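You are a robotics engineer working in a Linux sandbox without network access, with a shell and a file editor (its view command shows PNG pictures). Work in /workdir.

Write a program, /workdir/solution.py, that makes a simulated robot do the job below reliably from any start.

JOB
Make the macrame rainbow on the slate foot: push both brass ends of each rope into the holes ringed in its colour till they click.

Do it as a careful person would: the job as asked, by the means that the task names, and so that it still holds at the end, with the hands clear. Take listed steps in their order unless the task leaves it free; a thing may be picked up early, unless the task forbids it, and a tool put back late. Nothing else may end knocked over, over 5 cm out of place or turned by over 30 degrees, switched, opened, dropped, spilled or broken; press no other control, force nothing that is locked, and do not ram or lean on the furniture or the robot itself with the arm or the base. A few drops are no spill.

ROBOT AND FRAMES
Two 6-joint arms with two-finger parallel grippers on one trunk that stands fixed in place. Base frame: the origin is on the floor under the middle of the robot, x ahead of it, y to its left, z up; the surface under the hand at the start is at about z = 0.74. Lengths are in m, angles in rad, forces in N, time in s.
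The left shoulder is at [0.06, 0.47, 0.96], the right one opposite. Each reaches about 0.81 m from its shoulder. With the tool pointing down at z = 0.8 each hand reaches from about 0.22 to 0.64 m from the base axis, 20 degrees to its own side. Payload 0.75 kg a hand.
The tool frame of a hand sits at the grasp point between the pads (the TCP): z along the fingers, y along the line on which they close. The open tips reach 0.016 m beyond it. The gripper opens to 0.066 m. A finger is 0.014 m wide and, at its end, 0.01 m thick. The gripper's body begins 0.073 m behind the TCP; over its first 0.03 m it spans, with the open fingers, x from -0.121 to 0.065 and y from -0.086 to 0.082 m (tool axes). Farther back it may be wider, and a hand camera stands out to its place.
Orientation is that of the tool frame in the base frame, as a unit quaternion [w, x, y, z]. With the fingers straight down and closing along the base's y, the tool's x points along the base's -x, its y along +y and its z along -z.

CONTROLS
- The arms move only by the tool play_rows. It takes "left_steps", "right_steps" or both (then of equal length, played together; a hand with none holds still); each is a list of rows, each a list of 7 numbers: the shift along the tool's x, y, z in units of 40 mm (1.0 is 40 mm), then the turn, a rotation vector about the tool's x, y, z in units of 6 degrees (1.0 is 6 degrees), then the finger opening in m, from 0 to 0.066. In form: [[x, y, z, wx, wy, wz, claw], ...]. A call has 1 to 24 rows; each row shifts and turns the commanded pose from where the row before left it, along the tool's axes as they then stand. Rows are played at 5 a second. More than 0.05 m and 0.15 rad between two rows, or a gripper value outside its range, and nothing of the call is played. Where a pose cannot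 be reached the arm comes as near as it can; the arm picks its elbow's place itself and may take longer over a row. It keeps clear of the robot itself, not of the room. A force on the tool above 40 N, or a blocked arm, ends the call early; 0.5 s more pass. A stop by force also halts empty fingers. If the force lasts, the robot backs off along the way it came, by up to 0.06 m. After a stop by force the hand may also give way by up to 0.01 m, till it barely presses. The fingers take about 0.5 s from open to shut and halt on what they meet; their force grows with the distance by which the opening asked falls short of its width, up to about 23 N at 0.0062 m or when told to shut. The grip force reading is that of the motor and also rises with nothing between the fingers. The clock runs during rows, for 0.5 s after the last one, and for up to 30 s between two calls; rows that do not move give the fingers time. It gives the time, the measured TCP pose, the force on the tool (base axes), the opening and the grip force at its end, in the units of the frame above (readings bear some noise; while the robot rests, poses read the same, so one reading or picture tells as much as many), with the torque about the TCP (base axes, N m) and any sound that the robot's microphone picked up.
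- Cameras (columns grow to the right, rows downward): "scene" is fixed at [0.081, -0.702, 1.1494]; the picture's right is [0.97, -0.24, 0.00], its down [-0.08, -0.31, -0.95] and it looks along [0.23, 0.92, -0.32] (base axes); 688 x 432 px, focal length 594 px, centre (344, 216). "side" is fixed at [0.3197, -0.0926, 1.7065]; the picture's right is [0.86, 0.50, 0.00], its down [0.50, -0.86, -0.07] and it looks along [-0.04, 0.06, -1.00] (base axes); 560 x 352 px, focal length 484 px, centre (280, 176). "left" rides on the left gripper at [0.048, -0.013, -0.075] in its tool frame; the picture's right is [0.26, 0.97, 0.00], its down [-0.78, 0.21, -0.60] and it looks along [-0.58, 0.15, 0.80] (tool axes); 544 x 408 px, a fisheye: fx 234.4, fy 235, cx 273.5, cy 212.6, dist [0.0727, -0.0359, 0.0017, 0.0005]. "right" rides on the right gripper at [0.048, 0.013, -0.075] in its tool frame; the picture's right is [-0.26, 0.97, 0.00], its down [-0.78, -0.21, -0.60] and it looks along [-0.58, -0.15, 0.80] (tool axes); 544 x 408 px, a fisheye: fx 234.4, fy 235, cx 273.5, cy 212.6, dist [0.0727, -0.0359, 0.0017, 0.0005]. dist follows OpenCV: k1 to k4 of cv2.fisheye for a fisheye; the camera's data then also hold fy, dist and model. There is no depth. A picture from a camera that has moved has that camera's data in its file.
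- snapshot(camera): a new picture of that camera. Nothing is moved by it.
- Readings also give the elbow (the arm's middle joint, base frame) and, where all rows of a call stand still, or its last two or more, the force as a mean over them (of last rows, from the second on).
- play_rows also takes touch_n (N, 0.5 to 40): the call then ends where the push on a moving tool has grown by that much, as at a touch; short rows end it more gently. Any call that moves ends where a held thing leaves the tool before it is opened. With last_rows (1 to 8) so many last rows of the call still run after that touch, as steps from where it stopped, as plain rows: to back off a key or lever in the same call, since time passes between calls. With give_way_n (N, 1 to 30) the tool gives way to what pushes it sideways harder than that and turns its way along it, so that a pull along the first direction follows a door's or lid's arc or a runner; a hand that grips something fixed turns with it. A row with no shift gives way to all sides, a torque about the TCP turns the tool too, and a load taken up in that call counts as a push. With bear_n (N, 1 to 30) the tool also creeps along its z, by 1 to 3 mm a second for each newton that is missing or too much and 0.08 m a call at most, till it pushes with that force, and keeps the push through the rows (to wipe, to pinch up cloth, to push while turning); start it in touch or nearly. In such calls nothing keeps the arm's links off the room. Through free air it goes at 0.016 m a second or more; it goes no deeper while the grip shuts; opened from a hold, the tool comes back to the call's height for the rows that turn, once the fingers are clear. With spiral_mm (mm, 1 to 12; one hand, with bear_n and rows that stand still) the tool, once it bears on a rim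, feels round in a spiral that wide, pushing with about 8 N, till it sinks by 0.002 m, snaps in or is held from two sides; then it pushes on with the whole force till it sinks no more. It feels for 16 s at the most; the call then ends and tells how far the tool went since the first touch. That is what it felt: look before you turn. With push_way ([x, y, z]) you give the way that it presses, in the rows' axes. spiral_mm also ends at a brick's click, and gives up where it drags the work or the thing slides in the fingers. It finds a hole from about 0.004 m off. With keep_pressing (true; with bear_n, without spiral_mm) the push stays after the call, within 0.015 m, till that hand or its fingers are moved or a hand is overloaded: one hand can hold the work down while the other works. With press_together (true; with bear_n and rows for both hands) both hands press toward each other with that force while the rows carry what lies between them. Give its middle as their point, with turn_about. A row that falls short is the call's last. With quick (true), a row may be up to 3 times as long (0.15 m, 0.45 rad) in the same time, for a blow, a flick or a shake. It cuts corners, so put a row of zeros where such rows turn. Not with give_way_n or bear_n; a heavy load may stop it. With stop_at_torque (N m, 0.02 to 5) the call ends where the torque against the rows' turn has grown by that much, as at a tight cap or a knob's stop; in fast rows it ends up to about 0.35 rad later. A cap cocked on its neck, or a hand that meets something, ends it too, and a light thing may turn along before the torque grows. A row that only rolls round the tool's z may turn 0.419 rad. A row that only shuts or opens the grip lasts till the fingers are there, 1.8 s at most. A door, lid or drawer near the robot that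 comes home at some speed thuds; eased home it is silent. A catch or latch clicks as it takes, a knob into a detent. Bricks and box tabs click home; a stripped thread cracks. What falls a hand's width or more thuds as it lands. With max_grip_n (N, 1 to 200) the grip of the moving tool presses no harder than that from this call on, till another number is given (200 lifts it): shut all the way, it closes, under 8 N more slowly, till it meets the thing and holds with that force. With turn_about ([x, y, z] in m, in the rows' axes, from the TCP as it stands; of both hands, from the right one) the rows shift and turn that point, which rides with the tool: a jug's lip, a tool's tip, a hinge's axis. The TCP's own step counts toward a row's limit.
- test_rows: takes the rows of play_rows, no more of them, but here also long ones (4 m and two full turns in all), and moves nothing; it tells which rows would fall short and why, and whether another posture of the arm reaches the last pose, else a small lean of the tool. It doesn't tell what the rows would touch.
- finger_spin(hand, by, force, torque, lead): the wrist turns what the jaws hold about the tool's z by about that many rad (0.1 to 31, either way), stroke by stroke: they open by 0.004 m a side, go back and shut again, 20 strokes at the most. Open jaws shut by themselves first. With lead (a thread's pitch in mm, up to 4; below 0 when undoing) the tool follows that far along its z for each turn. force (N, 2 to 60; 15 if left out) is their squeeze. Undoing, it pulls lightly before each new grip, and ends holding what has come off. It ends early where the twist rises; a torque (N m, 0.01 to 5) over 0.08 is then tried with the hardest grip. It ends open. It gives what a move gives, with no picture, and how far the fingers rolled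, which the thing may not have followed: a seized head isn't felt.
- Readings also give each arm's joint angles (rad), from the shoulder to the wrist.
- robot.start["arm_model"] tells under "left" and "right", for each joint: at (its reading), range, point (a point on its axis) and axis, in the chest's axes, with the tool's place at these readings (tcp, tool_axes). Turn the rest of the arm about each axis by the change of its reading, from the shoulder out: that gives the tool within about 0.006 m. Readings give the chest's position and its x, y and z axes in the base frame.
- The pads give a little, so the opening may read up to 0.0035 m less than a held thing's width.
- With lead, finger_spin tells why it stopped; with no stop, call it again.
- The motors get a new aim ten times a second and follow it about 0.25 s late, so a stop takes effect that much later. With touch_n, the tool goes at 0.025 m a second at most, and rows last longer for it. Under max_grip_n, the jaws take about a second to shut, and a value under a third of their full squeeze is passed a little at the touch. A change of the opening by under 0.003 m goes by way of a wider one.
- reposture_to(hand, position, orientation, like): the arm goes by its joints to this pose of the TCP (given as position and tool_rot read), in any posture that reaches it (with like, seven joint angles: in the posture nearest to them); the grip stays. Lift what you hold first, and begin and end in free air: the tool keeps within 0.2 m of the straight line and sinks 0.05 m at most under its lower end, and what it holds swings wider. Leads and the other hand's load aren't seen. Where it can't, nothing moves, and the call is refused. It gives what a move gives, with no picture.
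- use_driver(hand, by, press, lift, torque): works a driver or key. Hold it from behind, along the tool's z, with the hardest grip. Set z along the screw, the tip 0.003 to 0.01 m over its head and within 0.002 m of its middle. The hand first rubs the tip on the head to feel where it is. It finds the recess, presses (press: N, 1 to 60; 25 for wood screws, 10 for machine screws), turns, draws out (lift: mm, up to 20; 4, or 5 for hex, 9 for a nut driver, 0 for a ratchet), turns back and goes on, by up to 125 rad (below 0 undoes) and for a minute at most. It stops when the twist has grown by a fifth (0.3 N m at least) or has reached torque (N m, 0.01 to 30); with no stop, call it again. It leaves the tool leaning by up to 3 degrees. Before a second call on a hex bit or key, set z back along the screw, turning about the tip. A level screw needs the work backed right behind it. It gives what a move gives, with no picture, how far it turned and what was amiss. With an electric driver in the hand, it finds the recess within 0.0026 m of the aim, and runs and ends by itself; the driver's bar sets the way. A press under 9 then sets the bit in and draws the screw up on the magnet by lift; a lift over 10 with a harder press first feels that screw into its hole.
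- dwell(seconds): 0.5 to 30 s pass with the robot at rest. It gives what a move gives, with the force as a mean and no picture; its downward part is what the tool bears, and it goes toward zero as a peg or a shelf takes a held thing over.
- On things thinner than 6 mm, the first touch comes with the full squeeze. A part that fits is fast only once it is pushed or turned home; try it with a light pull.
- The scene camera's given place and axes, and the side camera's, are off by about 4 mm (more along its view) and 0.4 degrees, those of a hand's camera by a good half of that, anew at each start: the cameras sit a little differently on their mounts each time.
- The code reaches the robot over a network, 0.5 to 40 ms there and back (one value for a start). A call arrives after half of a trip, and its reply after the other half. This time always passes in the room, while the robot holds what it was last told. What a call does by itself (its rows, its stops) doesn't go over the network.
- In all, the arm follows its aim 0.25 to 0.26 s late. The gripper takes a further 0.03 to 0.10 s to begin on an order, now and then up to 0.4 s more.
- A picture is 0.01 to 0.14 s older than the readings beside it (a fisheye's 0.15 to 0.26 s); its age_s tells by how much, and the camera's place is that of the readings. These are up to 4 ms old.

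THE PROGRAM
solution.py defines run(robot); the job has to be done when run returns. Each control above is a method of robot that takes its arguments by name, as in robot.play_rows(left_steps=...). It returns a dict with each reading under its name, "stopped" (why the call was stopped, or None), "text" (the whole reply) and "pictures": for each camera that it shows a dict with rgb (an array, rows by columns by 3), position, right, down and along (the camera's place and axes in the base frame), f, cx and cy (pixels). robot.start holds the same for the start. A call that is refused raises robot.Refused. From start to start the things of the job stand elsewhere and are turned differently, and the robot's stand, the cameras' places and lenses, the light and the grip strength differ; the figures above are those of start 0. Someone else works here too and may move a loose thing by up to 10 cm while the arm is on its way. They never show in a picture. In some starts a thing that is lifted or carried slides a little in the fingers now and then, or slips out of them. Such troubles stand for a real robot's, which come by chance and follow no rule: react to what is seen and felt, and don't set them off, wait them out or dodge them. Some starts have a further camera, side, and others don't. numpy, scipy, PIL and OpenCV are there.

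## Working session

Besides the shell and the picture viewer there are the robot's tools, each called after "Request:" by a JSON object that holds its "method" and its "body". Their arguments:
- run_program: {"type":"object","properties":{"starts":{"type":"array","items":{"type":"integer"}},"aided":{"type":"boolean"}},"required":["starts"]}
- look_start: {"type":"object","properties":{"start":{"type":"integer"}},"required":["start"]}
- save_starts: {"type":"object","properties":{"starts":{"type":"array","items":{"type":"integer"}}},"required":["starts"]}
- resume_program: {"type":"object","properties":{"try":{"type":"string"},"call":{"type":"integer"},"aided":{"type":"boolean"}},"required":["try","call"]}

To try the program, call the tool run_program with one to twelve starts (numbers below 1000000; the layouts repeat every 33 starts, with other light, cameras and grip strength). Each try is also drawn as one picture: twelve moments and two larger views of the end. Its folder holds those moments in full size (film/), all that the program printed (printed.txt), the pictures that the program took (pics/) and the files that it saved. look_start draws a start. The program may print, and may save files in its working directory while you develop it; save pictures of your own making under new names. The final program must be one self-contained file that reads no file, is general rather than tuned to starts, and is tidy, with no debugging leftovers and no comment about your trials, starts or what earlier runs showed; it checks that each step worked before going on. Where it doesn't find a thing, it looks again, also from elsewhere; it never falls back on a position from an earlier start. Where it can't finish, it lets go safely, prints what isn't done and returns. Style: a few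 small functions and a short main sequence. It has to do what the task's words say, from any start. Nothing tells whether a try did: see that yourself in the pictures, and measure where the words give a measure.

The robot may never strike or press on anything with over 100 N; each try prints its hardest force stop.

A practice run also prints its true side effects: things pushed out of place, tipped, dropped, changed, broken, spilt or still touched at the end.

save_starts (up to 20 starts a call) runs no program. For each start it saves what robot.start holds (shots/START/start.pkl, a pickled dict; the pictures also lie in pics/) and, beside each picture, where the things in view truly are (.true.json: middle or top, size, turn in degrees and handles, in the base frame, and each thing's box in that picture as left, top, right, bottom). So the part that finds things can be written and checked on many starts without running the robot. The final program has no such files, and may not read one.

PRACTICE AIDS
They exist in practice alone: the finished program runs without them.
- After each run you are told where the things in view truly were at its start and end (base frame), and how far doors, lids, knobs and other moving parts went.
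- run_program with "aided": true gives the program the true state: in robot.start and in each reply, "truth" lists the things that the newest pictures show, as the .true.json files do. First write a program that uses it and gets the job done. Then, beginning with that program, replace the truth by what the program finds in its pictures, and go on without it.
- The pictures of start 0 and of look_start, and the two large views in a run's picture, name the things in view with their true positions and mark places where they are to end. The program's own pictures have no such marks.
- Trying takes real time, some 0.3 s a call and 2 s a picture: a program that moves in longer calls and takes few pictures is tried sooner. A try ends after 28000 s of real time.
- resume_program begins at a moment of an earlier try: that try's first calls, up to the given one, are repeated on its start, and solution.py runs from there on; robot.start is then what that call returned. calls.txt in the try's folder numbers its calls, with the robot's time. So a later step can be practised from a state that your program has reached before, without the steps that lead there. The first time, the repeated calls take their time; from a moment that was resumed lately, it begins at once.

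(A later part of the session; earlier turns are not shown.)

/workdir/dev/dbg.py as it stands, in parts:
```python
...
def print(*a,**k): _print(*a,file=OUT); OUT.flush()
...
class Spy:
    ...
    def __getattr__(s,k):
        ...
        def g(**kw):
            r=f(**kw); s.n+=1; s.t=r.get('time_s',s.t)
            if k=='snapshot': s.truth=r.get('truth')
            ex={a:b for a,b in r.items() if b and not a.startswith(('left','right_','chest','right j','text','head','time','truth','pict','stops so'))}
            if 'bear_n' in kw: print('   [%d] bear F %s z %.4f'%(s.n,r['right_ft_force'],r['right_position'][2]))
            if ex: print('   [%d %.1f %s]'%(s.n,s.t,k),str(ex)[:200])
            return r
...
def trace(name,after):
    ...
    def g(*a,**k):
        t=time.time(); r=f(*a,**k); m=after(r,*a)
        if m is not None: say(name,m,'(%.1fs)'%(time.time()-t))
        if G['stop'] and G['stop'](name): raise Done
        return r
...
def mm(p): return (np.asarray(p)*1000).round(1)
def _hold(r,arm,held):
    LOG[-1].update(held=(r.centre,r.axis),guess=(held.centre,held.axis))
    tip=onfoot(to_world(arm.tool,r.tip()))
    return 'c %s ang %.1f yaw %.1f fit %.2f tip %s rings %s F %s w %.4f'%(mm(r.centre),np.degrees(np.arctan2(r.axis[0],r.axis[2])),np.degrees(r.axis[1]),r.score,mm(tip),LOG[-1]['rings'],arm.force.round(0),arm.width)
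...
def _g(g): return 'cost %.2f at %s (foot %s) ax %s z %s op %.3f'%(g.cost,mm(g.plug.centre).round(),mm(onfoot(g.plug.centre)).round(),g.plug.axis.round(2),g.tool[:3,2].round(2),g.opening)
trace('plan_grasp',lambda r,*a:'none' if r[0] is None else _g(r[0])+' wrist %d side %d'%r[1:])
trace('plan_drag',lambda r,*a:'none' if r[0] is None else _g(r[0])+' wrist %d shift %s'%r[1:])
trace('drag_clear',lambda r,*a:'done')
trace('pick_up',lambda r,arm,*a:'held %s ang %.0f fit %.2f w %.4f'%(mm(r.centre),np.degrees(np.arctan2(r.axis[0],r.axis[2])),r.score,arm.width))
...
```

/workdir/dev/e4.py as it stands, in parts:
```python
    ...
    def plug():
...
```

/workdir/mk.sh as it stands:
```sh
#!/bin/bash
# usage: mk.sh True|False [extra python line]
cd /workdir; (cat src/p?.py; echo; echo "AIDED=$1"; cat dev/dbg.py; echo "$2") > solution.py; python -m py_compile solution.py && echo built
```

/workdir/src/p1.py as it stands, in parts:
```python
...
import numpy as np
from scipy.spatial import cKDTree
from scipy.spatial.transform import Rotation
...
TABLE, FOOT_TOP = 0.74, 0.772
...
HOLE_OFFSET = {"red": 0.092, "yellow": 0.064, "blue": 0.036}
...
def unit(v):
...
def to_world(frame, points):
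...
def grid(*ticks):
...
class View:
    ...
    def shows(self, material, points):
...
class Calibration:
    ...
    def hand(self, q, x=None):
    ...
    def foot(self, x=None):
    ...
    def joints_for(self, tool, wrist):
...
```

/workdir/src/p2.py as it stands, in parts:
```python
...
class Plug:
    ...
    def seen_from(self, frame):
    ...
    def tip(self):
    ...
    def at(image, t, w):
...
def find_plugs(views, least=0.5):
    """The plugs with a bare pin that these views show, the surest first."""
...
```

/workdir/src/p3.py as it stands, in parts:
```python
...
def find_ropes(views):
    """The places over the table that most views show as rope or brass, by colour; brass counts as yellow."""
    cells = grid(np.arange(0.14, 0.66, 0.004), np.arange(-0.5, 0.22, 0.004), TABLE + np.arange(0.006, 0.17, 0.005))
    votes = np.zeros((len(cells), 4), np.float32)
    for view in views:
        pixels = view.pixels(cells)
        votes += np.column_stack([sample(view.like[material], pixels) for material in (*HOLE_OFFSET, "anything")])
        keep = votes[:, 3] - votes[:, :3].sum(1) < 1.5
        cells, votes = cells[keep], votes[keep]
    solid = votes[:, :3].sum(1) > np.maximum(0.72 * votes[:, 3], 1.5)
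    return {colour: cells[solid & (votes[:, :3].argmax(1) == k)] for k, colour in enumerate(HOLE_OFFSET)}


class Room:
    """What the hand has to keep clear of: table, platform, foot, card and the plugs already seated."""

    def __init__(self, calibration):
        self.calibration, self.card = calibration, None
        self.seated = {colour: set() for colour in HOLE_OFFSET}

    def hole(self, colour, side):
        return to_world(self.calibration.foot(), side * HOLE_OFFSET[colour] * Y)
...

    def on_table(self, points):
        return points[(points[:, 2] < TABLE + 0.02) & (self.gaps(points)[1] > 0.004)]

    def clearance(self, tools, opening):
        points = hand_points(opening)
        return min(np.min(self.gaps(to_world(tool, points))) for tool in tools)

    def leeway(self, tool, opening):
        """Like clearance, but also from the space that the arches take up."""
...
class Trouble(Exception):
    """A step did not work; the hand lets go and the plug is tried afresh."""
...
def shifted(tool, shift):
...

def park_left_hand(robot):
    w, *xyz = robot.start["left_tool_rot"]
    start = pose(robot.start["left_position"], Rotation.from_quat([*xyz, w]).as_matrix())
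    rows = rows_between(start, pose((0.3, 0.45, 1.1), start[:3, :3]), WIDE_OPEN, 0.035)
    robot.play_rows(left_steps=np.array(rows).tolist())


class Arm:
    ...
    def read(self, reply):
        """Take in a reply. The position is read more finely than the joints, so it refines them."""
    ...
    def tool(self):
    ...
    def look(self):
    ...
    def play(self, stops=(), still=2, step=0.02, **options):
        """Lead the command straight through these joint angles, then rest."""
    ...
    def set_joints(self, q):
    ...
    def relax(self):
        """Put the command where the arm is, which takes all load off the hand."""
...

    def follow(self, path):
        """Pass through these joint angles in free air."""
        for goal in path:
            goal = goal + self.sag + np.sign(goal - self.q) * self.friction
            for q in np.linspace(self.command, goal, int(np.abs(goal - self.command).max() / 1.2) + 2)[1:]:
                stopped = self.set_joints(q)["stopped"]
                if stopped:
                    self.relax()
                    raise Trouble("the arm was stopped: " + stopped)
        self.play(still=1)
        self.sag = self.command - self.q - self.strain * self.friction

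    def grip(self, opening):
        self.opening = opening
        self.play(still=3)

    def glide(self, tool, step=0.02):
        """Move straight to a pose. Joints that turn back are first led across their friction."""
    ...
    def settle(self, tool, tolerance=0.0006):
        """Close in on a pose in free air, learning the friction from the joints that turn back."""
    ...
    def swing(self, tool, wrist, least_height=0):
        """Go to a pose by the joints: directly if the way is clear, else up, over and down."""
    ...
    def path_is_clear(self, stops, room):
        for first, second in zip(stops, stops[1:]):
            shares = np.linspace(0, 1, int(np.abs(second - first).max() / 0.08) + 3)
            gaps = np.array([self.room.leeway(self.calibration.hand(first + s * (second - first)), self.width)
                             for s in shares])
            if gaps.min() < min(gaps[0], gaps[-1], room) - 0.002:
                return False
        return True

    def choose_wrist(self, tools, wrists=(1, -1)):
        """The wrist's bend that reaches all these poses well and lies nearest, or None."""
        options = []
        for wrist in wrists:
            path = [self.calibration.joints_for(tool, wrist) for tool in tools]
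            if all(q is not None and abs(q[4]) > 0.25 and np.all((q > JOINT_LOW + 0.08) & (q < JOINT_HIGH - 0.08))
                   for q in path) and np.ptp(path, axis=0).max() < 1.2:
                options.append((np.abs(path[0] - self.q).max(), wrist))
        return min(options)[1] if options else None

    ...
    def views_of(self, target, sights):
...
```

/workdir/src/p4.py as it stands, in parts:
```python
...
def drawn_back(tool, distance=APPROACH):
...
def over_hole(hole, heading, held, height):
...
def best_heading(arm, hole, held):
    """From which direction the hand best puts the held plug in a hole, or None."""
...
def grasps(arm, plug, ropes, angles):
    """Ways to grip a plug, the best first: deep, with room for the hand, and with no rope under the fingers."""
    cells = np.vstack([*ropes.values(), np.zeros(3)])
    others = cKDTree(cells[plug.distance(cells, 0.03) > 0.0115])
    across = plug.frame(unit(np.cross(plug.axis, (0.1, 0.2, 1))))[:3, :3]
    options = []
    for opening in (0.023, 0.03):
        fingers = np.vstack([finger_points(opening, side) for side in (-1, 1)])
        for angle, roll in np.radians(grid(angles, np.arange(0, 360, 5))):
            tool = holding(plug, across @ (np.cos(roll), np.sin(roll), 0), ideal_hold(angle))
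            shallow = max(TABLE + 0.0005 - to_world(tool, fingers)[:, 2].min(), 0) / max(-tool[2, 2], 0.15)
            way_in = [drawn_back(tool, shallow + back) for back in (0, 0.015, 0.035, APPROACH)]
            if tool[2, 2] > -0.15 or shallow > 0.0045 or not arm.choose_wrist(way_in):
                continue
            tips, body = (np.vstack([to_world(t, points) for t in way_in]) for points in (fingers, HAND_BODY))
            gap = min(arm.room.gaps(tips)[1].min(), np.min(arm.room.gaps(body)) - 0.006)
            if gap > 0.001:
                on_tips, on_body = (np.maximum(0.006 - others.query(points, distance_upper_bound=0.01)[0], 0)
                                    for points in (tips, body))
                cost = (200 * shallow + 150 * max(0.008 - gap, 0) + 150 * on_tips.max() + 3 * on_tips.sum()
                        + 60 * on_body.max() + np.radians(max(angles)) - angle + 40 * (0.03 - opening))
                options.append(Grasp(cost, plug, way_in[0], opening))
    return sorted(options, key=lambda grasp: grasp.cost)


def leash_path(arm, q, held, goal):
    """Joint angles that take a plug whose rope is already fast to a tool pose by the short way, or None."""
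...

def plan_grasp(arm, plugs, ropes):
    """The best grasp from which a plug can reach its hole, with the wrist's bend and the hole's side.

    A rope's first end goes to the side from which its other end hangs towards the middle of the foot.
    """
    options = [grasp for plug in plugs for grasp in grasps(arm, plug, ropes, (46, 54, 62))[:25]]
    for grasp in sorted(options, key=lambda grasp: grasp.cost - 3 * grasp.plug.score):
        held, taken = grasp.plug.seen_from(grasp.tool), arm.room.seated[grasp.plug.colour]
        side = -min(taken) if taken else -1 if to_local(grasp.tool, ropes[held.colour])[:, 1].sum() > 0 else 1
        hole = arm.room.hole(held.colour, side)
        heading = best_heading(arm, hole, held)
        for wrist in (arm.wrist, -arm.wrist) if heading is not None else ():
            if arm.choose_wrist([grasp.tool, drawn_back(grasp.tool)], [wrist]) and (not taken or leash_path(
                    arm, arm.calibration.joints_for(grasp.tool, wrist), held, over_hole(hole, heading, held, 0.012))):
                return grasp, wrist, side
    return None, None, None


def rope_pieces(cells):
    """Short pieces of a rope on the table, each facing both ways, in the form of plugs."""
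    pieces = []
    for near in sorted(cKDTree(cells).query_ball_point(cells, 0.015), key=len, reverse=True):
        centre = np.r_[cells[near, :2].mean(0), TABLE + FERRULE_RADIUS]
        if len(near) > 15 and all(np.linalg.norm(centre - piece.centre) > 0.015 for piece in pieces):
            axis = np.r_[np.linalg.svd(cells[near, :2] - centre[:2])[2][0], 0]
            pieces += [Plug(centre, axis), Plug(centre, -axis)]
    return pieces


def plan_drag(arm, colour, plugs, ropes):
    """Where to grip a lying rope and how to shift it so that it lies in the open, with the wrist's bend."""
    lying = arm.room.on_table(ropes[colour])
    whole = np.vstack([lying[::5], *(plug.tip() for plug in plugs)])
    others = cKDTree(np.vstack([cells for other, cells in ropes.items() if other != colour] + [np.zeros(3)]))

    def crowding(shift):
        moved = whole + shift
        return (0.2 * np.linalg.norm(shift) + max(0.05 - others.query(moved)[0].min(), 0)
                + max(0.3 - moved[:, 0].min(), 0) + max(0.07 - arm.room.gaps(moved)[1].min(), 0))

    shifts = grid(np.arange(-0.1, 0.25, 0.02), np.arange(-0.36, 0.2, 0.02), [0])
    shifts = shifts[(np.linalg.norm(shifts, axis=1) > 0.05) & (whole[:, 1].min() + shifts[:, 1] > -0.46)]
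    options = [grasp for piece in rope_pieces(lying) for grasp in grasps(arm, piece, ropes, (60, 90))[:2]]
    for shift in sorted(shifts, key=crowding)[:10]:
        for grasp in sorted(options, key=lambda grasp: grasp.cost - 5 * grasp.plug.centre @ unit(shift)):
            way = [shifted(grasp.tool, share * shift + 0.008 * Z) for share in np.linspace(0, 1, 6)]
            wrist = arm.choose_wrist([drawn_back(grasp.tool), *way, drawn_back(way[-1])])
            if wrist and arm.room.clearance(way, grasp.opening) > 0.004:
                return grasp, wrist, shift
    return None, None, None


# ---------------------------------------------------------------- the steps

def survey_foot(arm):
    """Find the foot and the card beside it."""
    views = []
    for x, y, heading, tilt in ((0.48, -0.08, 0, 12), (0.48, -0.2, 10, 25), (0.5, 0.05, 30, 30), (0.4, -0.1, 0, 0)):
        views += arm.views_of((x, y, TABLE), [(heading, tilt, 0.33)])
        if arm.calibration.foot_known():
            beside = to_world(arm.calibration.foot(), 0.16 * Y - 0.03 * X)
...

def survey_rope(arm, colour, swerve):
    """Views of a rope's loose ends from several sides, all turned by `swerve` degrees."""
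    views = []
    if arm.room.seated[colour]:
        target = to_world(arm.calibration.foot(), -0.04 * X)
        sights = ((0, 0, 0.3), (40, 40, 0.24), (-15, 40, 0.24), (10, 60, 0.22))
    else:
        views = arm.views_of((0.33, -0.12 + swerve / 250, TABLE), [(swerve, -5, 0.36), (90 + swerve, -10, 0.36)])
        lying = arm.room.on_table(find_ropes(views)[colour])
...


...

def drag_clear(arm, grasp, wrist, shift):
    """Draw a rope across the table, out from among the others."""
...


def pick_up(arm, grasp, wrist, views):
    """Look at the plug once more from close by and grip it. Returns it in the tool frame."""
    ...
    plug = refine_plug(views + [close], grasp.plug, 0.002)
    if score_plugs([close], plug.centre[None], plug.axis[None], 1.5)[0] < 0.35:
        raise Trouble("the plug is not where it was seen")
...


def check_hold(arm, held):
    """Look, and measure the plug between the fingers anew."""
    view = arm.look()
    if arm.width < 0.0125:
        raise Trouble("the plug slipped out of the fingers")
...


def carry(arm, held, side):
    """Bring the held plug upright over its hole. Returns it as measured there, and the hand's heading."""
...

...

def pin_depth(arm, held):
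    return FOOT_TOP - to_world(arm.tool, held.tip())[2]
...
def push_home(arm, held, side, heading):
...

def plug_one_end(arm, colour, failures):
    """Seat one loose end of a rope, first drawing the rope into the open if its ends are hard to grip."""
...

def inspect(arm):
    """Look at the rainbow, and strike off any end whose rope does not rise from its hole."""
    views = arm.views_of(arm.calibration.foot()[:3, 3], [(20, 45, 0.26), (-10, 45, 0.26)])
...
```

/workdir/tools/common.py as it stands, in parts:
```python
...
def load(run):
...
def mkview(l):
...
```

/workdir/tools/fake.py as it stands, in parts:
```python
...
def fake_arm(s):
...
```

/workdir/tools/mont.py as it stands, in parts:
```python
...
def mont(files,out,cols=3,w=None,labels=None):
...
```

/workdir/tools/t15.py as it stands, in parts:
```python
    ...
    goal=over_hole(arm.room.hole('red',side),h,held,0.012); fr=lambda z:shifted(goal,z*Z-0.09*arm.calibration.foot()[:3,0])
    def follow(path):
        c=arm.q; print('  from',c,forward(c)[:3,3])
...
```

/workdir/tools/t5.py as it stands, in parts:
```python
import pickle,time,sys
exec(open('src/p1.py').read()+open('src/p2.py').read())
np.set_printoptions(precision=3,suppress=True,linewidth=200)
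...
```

View /workdir/view/a.png

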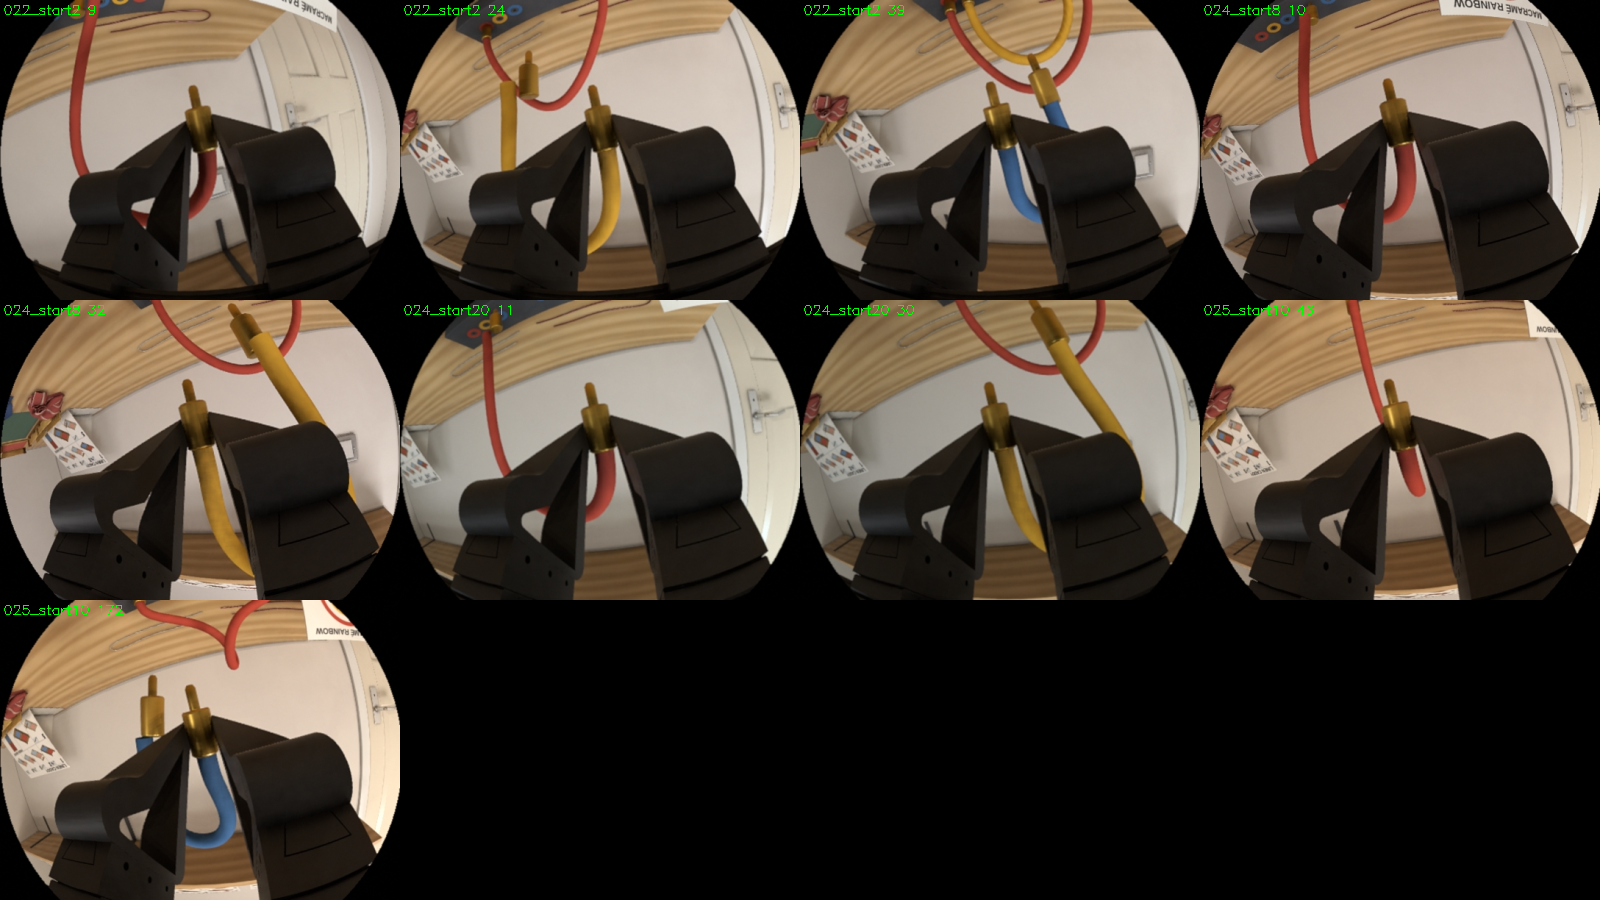

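```bash
cd /workdir && python - <<'E'
def sub(p,a,b):
    assert p.count(a)==1,(p.count(a),a)
    return p.replace(a,b)
def cut(p,a,b,new):
    i=p.index(a); j=p.index(b,i); return p[:i]+new+p[j:]
p=open('src/p1.py').read()
p=sub(p,'from scipy.spatial import cKDTree','from scipy.cluster.hierarchy import fclusterdata\nfrom scipy.spatial import cKDTree')
open('src/p1.py','w').write(p)

p=open('src/p3.py').read()
p=cut(p,'    solid = votes[:, :3]','class Room','''    solid = votes[:, :3].sum(1) > np.maximum(0.72 * votes[:, 3], 1.5)
    return {colour: flattened(cells[solid & (votes[:, :3].argmax(1) == k)]) for k, colour in enumerate(HOLE_OFFSET)}


def flattened(cells):
    """Views from above make a lying rope look tall; drop the places just over it."""
    height = cells[:, 2] - TABLE
    lying = cKDTree(np.vstack([cells[height < 0.008, :2], np.zeros(2)]))
    return cells[(height < 0.013) | (height > 0.06) | (lying.query(cells[:, :2])[0] > 0.013)]


''')
p=cut(p,'    def on_table','    def clearance','''    def lying_part(self, cells):
        """The largest connected part of a rope's places that lies on the open table."""
        cells = cells[(cells[:, 2] < TABLE + 0.013) & (self.gaps(cells)[1] > 0.004)]
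        if len(cells) < 20:
            raise Trouble("it was not found on the table")
        labels = fclusterdata(cells, 0.009, "distance")
        return cells[labels == np.bincount(labels).argmax()]

''')
p=cut(p,'    def follow','    def grip','''    def follow(self, path):
        """Pass through these joint angles in free air; by rows where a move by the joints is refused."""
        for goal in path:
            goal = goal + self.sag + np.sign(goal - self.q) * self.friction
            for q in strides(self.command, goal, 1.2):
                try:
                    stopped = self.set_joints(q)["stopped"]
                except self.robot.Refused:
                    stopped = self.play(strides(self.command, q, 0.07), step=0.04)
                if stopped or np.abs(self.q - q).max() > 0.3:
                    self.relax()
                    raise Trouble("the arm fell short: " + (stopped or "it took another posture"))
        self.play(still=1)
        self.sag = self.command - self.q - self.strain * self.friction

''')
p=sub(p,'def park_left_hand','''def strides(start, end, longest):
    return np.linspace(start, end, int(np.abs(end - start).max() / longest) + 2)[1:]


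def park_left_hand''')
p=cut(p,'            shares = np.linspace(0, 1, int(np.abs(second','            if gaps.min()','''            gaps = np.array([self.room.leeway(self.calibration.hand(q), self.width)
                             for q in [first, *strides(first, second, 0.06)]])
''')
p=sub(p,"options.append((np.abs(path[0] - self.q).max(), wrist))","options.append((np.abs(path[0] - self.q).max() + 1.5 * (wrist != self.wrist) - 0.5 * wrist, wrist))")
p=sub(p,"The wrist's bend that reaches all these poses well and lies nearest, or None.","The wrist's bend that reaches all these poses well, preferably the present one; or None.")
open('src/p3.py','w').write(p)

p=open('src/p4.py').read()
p=sub(p,"for opening in (0.023, 0.03):","for opening in (0.021, 0.029):")
p=sub(p,"np.maximum(0.006 - others.query","np.maximum(0.005 - others.query")
p=sub(p,"40 * (0.03 - opening)","40 * (0.029 - opening)")
p=cut(p,'def plan_grasp','def rope_pieces','''def plan_grasp(arm, plugs, ropes):
    """The best grasp of any of these plugs and the wrist's bend for it; a second end must also reach its hole."""
    options = [grasp for plug in plugs for grasp in grasps(arm, plug, ropes, (46, 54, 62))[:25]]
    for grasp in sorted(options, key=lambda grasp: grasp.cost - 3 * grasp.plug.score):
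        held, taken = grasp.plug.seen_from(grasp.tool), arm.room.seated[grasp.plug.colour]
        if not taken:
            return grasp, arm.choose_wrist([drawn_back(grasp.tool), grasp.tool])
        hole = arm.room.hole(held.colour, -min(taken))
        heading = best_heading(arm, hole, held)
        for wrist in (1, -1) if heading is not None else ():
            if arm.choose_wrist([drawn_back(grasp.tool), grasp.tool], [wrist]) and leash_path(
                    arm, arm.calibration.joints_for(grasp.tool, wrist), held, over_hole(hole, heading, held, 0.012)):
                return grasp, wrist
    return None, None


''')
p=sub(p,"np.linalg.norm(centre - piece.centre) > 0.015","np.linalg.norm(centre - piece.centre) > 0.025")
p=sub(p,"if len(near) > 15 and","if len(near) > 20 and")
p=cut(p,'def plan_drag','# ---------------------------------------------------------------- the steps','''def plan_drag(arm, colour, plugs, ropes):
    """Where to grip a lying rope and how to shift it into the open, with the wrist's bend.

    The shift goes partly sideways and the grip leads it, which draws the two ends apart.
    """
    lying = arm.room.lying_part(ropes[colour])
    whole = np.vstack([lying[::10], *(plug.tip() for plug in plugs)])
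    sideways = np.r_[np.linalg.svd(lying[:, :2] - lying[:, :2].mean(0), full_matrices=False)[2][1], 0]
    cells = np.vstack(list(ropes.values()))
    others = cKDTree(np.vstack([cells[cKDTree(whole).query(cells)[0] > 0.018], np.zeros(3)]))

    def crowding(shift):
        moved = whole + shift
        outside = np.maximum((0.3, -0.42) - moved.min(0)[:2], 0) + np.maximum(moved.max(0)[:2] - (0.44, 0.08), 0)
        gaps = [arm.room.gaps(whole + share * shift)[1].min() for share in (0, 0.3, 0.6, 1)]
        return (0.15 * np.linalg.norm(shift) + max(0.04 - others.query(moved)[0].min(), 0) + outside.sum()
                + max(0.05 - gaps[-1], 0) + 5 * max(min(gaps[0], 0.02) - min(gaps), 0) + max(0.04 - abs(shift @ sideways), 0))

    shifts = grid(np.arange(-0.2, 0.21, 0.02), np.arange(-0.32, 0.3, 0.02), [0])
    options = [grasp for piece in rope_pieces(lying) for grasp in grasps(arm, piece, ropes, (60, 90))[:2]]
    for shift in sorted(shifts[np.linalg.norm(shifts, axis=1) > 0.045], key=crowding)[:10]:
        lead = 4 * unit(shift) + 10 * sideways * np.sign(shift @ sideways)
        for grasp in sorted(options, key=lambda grasp: grasp.cost - grasp.plug.centre @ lead):
            way = [shifted(grasp.tool, share * shift + 0.008 * Z) for share in np.linspace(0, 1, 6)]
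            wrist = arm.choose_wrist([drawn_back(grasp.tool), *way, drawn_back(way[-1])])
            if wrist and arm.room.clearance(way, grasp.opening) > 0.004:
                return grasp, wrist, shift
    return None, None, None


''')
p=cut(p,'def survey_rope','def drag_clear','''def survey_rope(arm, colour, attempt):
    """Views of a rope's loose ends from several sides, other ones at each attempt."""
    swerve, x = ((0, 0.36), (25, 0.45), (-20, 0.28))[attempt % 3]
    if arm.room.seated[colour]:
        views, target = [], to_world(arm.calibration.foot(), -0.04 * X)
        sights = ((0, 0, 0.3), (40, 40, 0.24), (-15, 40, 0.24), (10, 60, 0.22))
    else:
        views = [view for y in (-0.08, -0.28) for view in arm.views_of((x, y, TABLE), [(0, 0, 0.38)])]
        target = np.mean(arm.room.lying_part(find_ropes(views)[colour]), 0)
        sights = ((0, -18, 0.24), (60, 20, 0.24), (90, -20, 0.24))
    return views + arm.views_of(target, [(heading + swerve, *rest) for heading, *rest in sights])


def loose_ends(room, views, colour):
    plugs = [plug for plug in find_plugs(views)
             if plug.colour == colour and np.all(room.gaps(np.array([plug.centre, plug.tip()]))[1] > (0.003, -0.004))]
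    return [plug for plug in plugs if plug.score > plugs[0].score - 0.15][:2 - len(room.seated[colour])]


def close_on(arm, tool, opening):
    """Move in along the fingers, which may just meet the table, and shut them."""
    arm.opening = opening
    arm.settle(drawn_back(tool, 0.022), 0.0015)
    arm.glide(tool, 0.006)
    arm.relax()
    if np.linalg.norm(arm.tool[:3, 3] - tool[:3, 3]) > 0.007:
        raise Trouble("something is in the fingers' way")
    arm.grip(0)


''')
p=sub(p,"1.5)[0] < 0.35:","1.5)[0] < 0.45:")
p=cut(p,'def carry','def pin_depth','''def lift_out(arm, held):
    """Lift a rope by one end and let it hang. Returns the held plug and the side of the foot for it."""
    arm.glide(shifted(arm.tool, 0.04 * Z), 0.01)
    held = check_hold(arm, held)
    hanging = over_hole(to_world(arm.calibration.foot(), -0.1 * X), arm.calibration.x[-1], held, 0.18)
    arm.swing(hanging, arm.choose_wrist([hanging]), least_height=1.0)
    view = arm.look()
    beside = grid([0], np.linspace(0.02, 0.08, 30), np.linspace(-0.06, 0.06, 30))
    places = {side: to_world(arm.tool, held.centre) + side * beside @ arm.calibration.foot()[:3, :3].T for side in (1, -1)}
    rope_on = {side: np.sum(view.shows(held.colour, at) + view.shows("yellow", at)) for side, at in places.items()}
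    return check_hold(arm, held, view), min(rope_on, key=rope_on.get)


def carry(arm, held, side):
    """Bring the held plug upright over its hole. Returns it as measured there, and the hand's heading.

    A first end comes in low from the front, so that the other one trails in front of the foot.
    """
    heading = best_heading(arm, arm.room.hole(held.colour, side), held)
    if heading is None:
        raise Trouble("the hole is out of reach")

    def goal():
        return over_hole(arm.room.hole(held.colour, side), heading, held, 0.012)

    def in_front(height):
        return shifted(goal(), height * Z - 0.09 * arm.calibration.foot()[:3, 0])

    if arm.room.seated[held.colour]:
        path = leash_path(arm, arm.q, held, goal())
        if path is None:
            raise Trouble("no way to the hole")
        arm.follow(path)
    else:
        arm.swing(in_front(0.17), arm.choose_wrist([in_front(0.17), in_front(0.03), goal()]))
        arm.glide(in_front(0.03))
        held = check_hold(arm, held)
        arm.glide(goal(), 0.012)
    return check_hold(arm, held), heading


''')
p=sub(p,'''def check_hold(arm, held):
    """Look, and measure the plug between the fingers anew."""
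    view = arm.look()
''','''def check_hold(arm, held, view=None):
    """Look, and measure the plug between the fingers anew."""
    view = view or arm.look()
''')
p=cut(p,'def plug_one_end','def inspect','''def grip_loose_end(arm, colour, attempt):
    """Find a loose end and grip it, first drawing the rope into the open if its ends are hard to get at."""
    for good_enough in (0.6 if attempt % 3 else 1.5, 2, np.inf):
        views = survey_rope(arm, colour, attempt)
        plugs, ropes = loose_ends(arm.room, views, colour), find_ropes(views)
        grasp, wrist = plan_grasp(arm, plugs, ropes)
        if arm.room.seated[colour] or grasp and grasp.cost < good_enough or good_enough == np.inf:
            break
        drag = plan_drag(arm, colour, plugs, ropes)
        if drag[0] is None:
            break
        drag_clear(arm, *drag)
    if grasp is None:
        raise Trouble("no loose end can be gripped")
    return pick_up(arm, grasp, wrist, views)


def plug_one_end(arm, colour, attempt):
    held, taken = grip_loose_end(arm, colour, attempt), arm.room.seated[colour]
    held, side = (held, -min(taken)) if taken else lift_out(arm, held)
    held, heading = carry(arm, held, side)
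    push_home(arm, held, side, heading)


''')
p=sub(p,'''                inspect(arm)
''','''                inspect(arm)
''')
open('src/p4.py','w').write(p)

p=open('dev/dbg.py').read()
p=sub(p,"def _hold(r,arm,held):","def _hold(r,arm,held,*a):")
p=sub(p,"' wrist %d side %d'%r[1:])","' wrist %d'%r[1])")
p=sub(p,"trace('drag_clear'","trace('lift_out',lambda r,*a:'side %d'%r[1])\ntrace('drag_clear'")
p=sub(p,"        if G['stop'] and","        G['n']=G.get('n',0)+(name=='recover')\n        if G['n']>=G.get('max',3) or G['stop'] and")
p=sub(p,"            r=f(**kw); s.n+=1;","            try: r=f(**kw)\n            except s.Refused as e: print('   [%d] REFUSED'%s.n,k,e); raise\n            s.n+=1;")
open('dev/dbg.py','w').write(p)
E
./mk.sh True; cat > tools/t13.py <<'E'
exec(open('/workdir/tools/t15.py').read().split("if __name__")[0])
# plan on logged surveys: t13.py RUN:view ...
ims=[]
for a in sys.argv[1:]:
    run,k=a.split(':'); k=int(k); L=load(run); l=L[k]; arm=fake_arm(int(run.split('start')[1])%33)
    F=l['foot']; arm.calibration.x[18:]=[*F[:2,3],np.arctan2(F[1,0],F[0,0])]; arm.room.seated={c:l['seated'][c] for c in HOLE_OFFSET}
    if 'x' in l: arm.calibration.x=l['x']; arm.room.card=l['card']; arm.q=l['q']
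    views=[mkview(L[i]) for i in l['survey']]; colour=[c for c in HOLE_OFFSET if len(l['seated'][c])<2][0]
    t=time.time(); plugs=loose_ends(arm.room,views,colour); ropes=find_ropes(views); t1=time.time()-t
    g,w=plan_grasp(arm,plugs,ropes); print(a,colour,'%.0fs'%t1,[((p.centre*1000).round(),round(p.score,2)) for p in plugs],'\n   grasp',g and ('%.2f'%g.cost,g.plug.centre,g.tool[:3,2].round(2),g.opening))
    t=time.time(); d=None
    if not arm.room.seated[colour]:
        d,w,s=plan_drag(arm,colour,plugs,ropes); print('   drag %.0fs'%(time.time()-t),d and ('%.2f'%d.cost,d.plug.centre,d.tool[:3,2].round(2),d.opening),s)
    im=np.full((260,350,3),60,np.uint8); px=lambda p:(int((0.2-p[1])*500),int((0.66-p[0])*500))
    for c,col in zip(HOLE_OFFSET,((0,0,255),(0,200,255),(255,150,0))):
        for p in ropes[c]: cv2.circle(im,px(p),1,col,-1)
    cv2.polylines(im,[np.array([px(to_world(F,np.array([x*.0375,y*.13,0]))) for x,y in((1,1),(1,-1),(-1,-1),(-1,1))])],True,(200,200,200))
    for p in plugs: cv2.line(im,px(p.centre),px(p.tip()),(0,255,0),2)
    if d: cv2.arrowedLine(im,px(d.plug.centre),px(d.plug.centre+s),(255,255,255),1,tipLength=0.1)
    ims.append(im)
mont(ims,'/workdir/view/a.png',4,None,sys.argv[1:])
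E
python tools/t13.py 025_start0:8 025_start5:8 025_start5:21 025_start10:8 025_start10:64 025_start10:99 024_start8:7 022_start2:6 | sed 's/np.float64//g; s/array//g'
```

```text
built
025_start0:8 red 6s [(([184., -18., 749.]), (0.63)), (([250., -22., 747.]), (0.55))] 
   grasp None
   drag 4s ('0.34', ([ 0.279, -0.144,  0.747]), ([-0.07,  0.01, -1.  ]), 0.029) [ 0.12 -0.14  0.  ]
025_start5:8 red 5s [(([191.,   4., 748.]), (0.76))] 
   grasp None
   drag 4s ('1.62', ([ 0.23 , -0.162,  0.747]), ([-0.38, -0.32, -0.87]), 0.029) [ 0.14 -0.22  0.  ]
025_start5:21 red 6s [(([ 428., -166.,  748.]), (0.88))] 
   grasp None
   drag 5s ('0.66', ([ 0.314, -0.205,  0.747]), ([ 0.02, -0.01, -1.  ]), 0.029) [-0.    0.16  0.  ]
025_start10:8 red 5s [] 
   grasp None
   drag 5s ('1.10', ([ 0.259, -0.137,  0.747]), ([-0.17,  0.01, -0.99]), 0.029) [ 0.12 -0.14  0.  ]
025_start10:64 yellow 5s [(([264.,   9., 747.]), (0.88)), (([298.,  16., 748.]), (0.86))] 
   grasp ('1.07', ([0.298, 0.016, 0.748]), ([-0.11,  0.45, -0.89]), 0.029)
   drag 6s ('0.51', ([ 0.292, -0.088,  0.747]), ([-0.12, -0.01, -0.99]), 0.029) [ 0.04 -0.26  0.  ]
025_start10:99 yellow 7s [(([ 344., -320.,  747.]), (0.77)), (([ 363., -327.,  748.]), (0.64))] 
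   grasp ('1.28', ([ 0.344, -0.32 ,  0.747]), ([ 0.12,  0.45, -0.89]), 0.029)
   drag 5s ('0.69', ([ 0.37 , -0.441,  0.747]), ([-0.05,  0.01, -1.  ]), 0.029) [0.04 0.04 0.  ]
024_start8:7 red 4s [(([249., -21., 750.]), (0.92)), (([211., -34., 749.]), (0.83))] 
   grasp ('1.17', ([ 0.249, -0.021,  0.75 ]), ([-0.3 ,  0.44, -0.85]), 0.029)
   drag 6s ('0.70', ([ 0.314, -0.156,  0.747]), ([-0.07,  0.01, -1.  ]), 0.029) [ 0.12 -0.22  0.  ]
022_start2:6 red 4s [(([293.,  20., 749.]), (0.84)), (([253.,  24., 749.]), (0.81))] 
   grasp ('0.68', ([0.293, 0.02 , 0.749]), ([-0.  ,  0.45, -0.89]), 0.029)
   drag 5s ('0.61', ([ 0.293, -0.109,  0.747]), ([-0.04,  0.01, -1.  ]), 0.029) [ 0.1  -0.02  0.  ]
```

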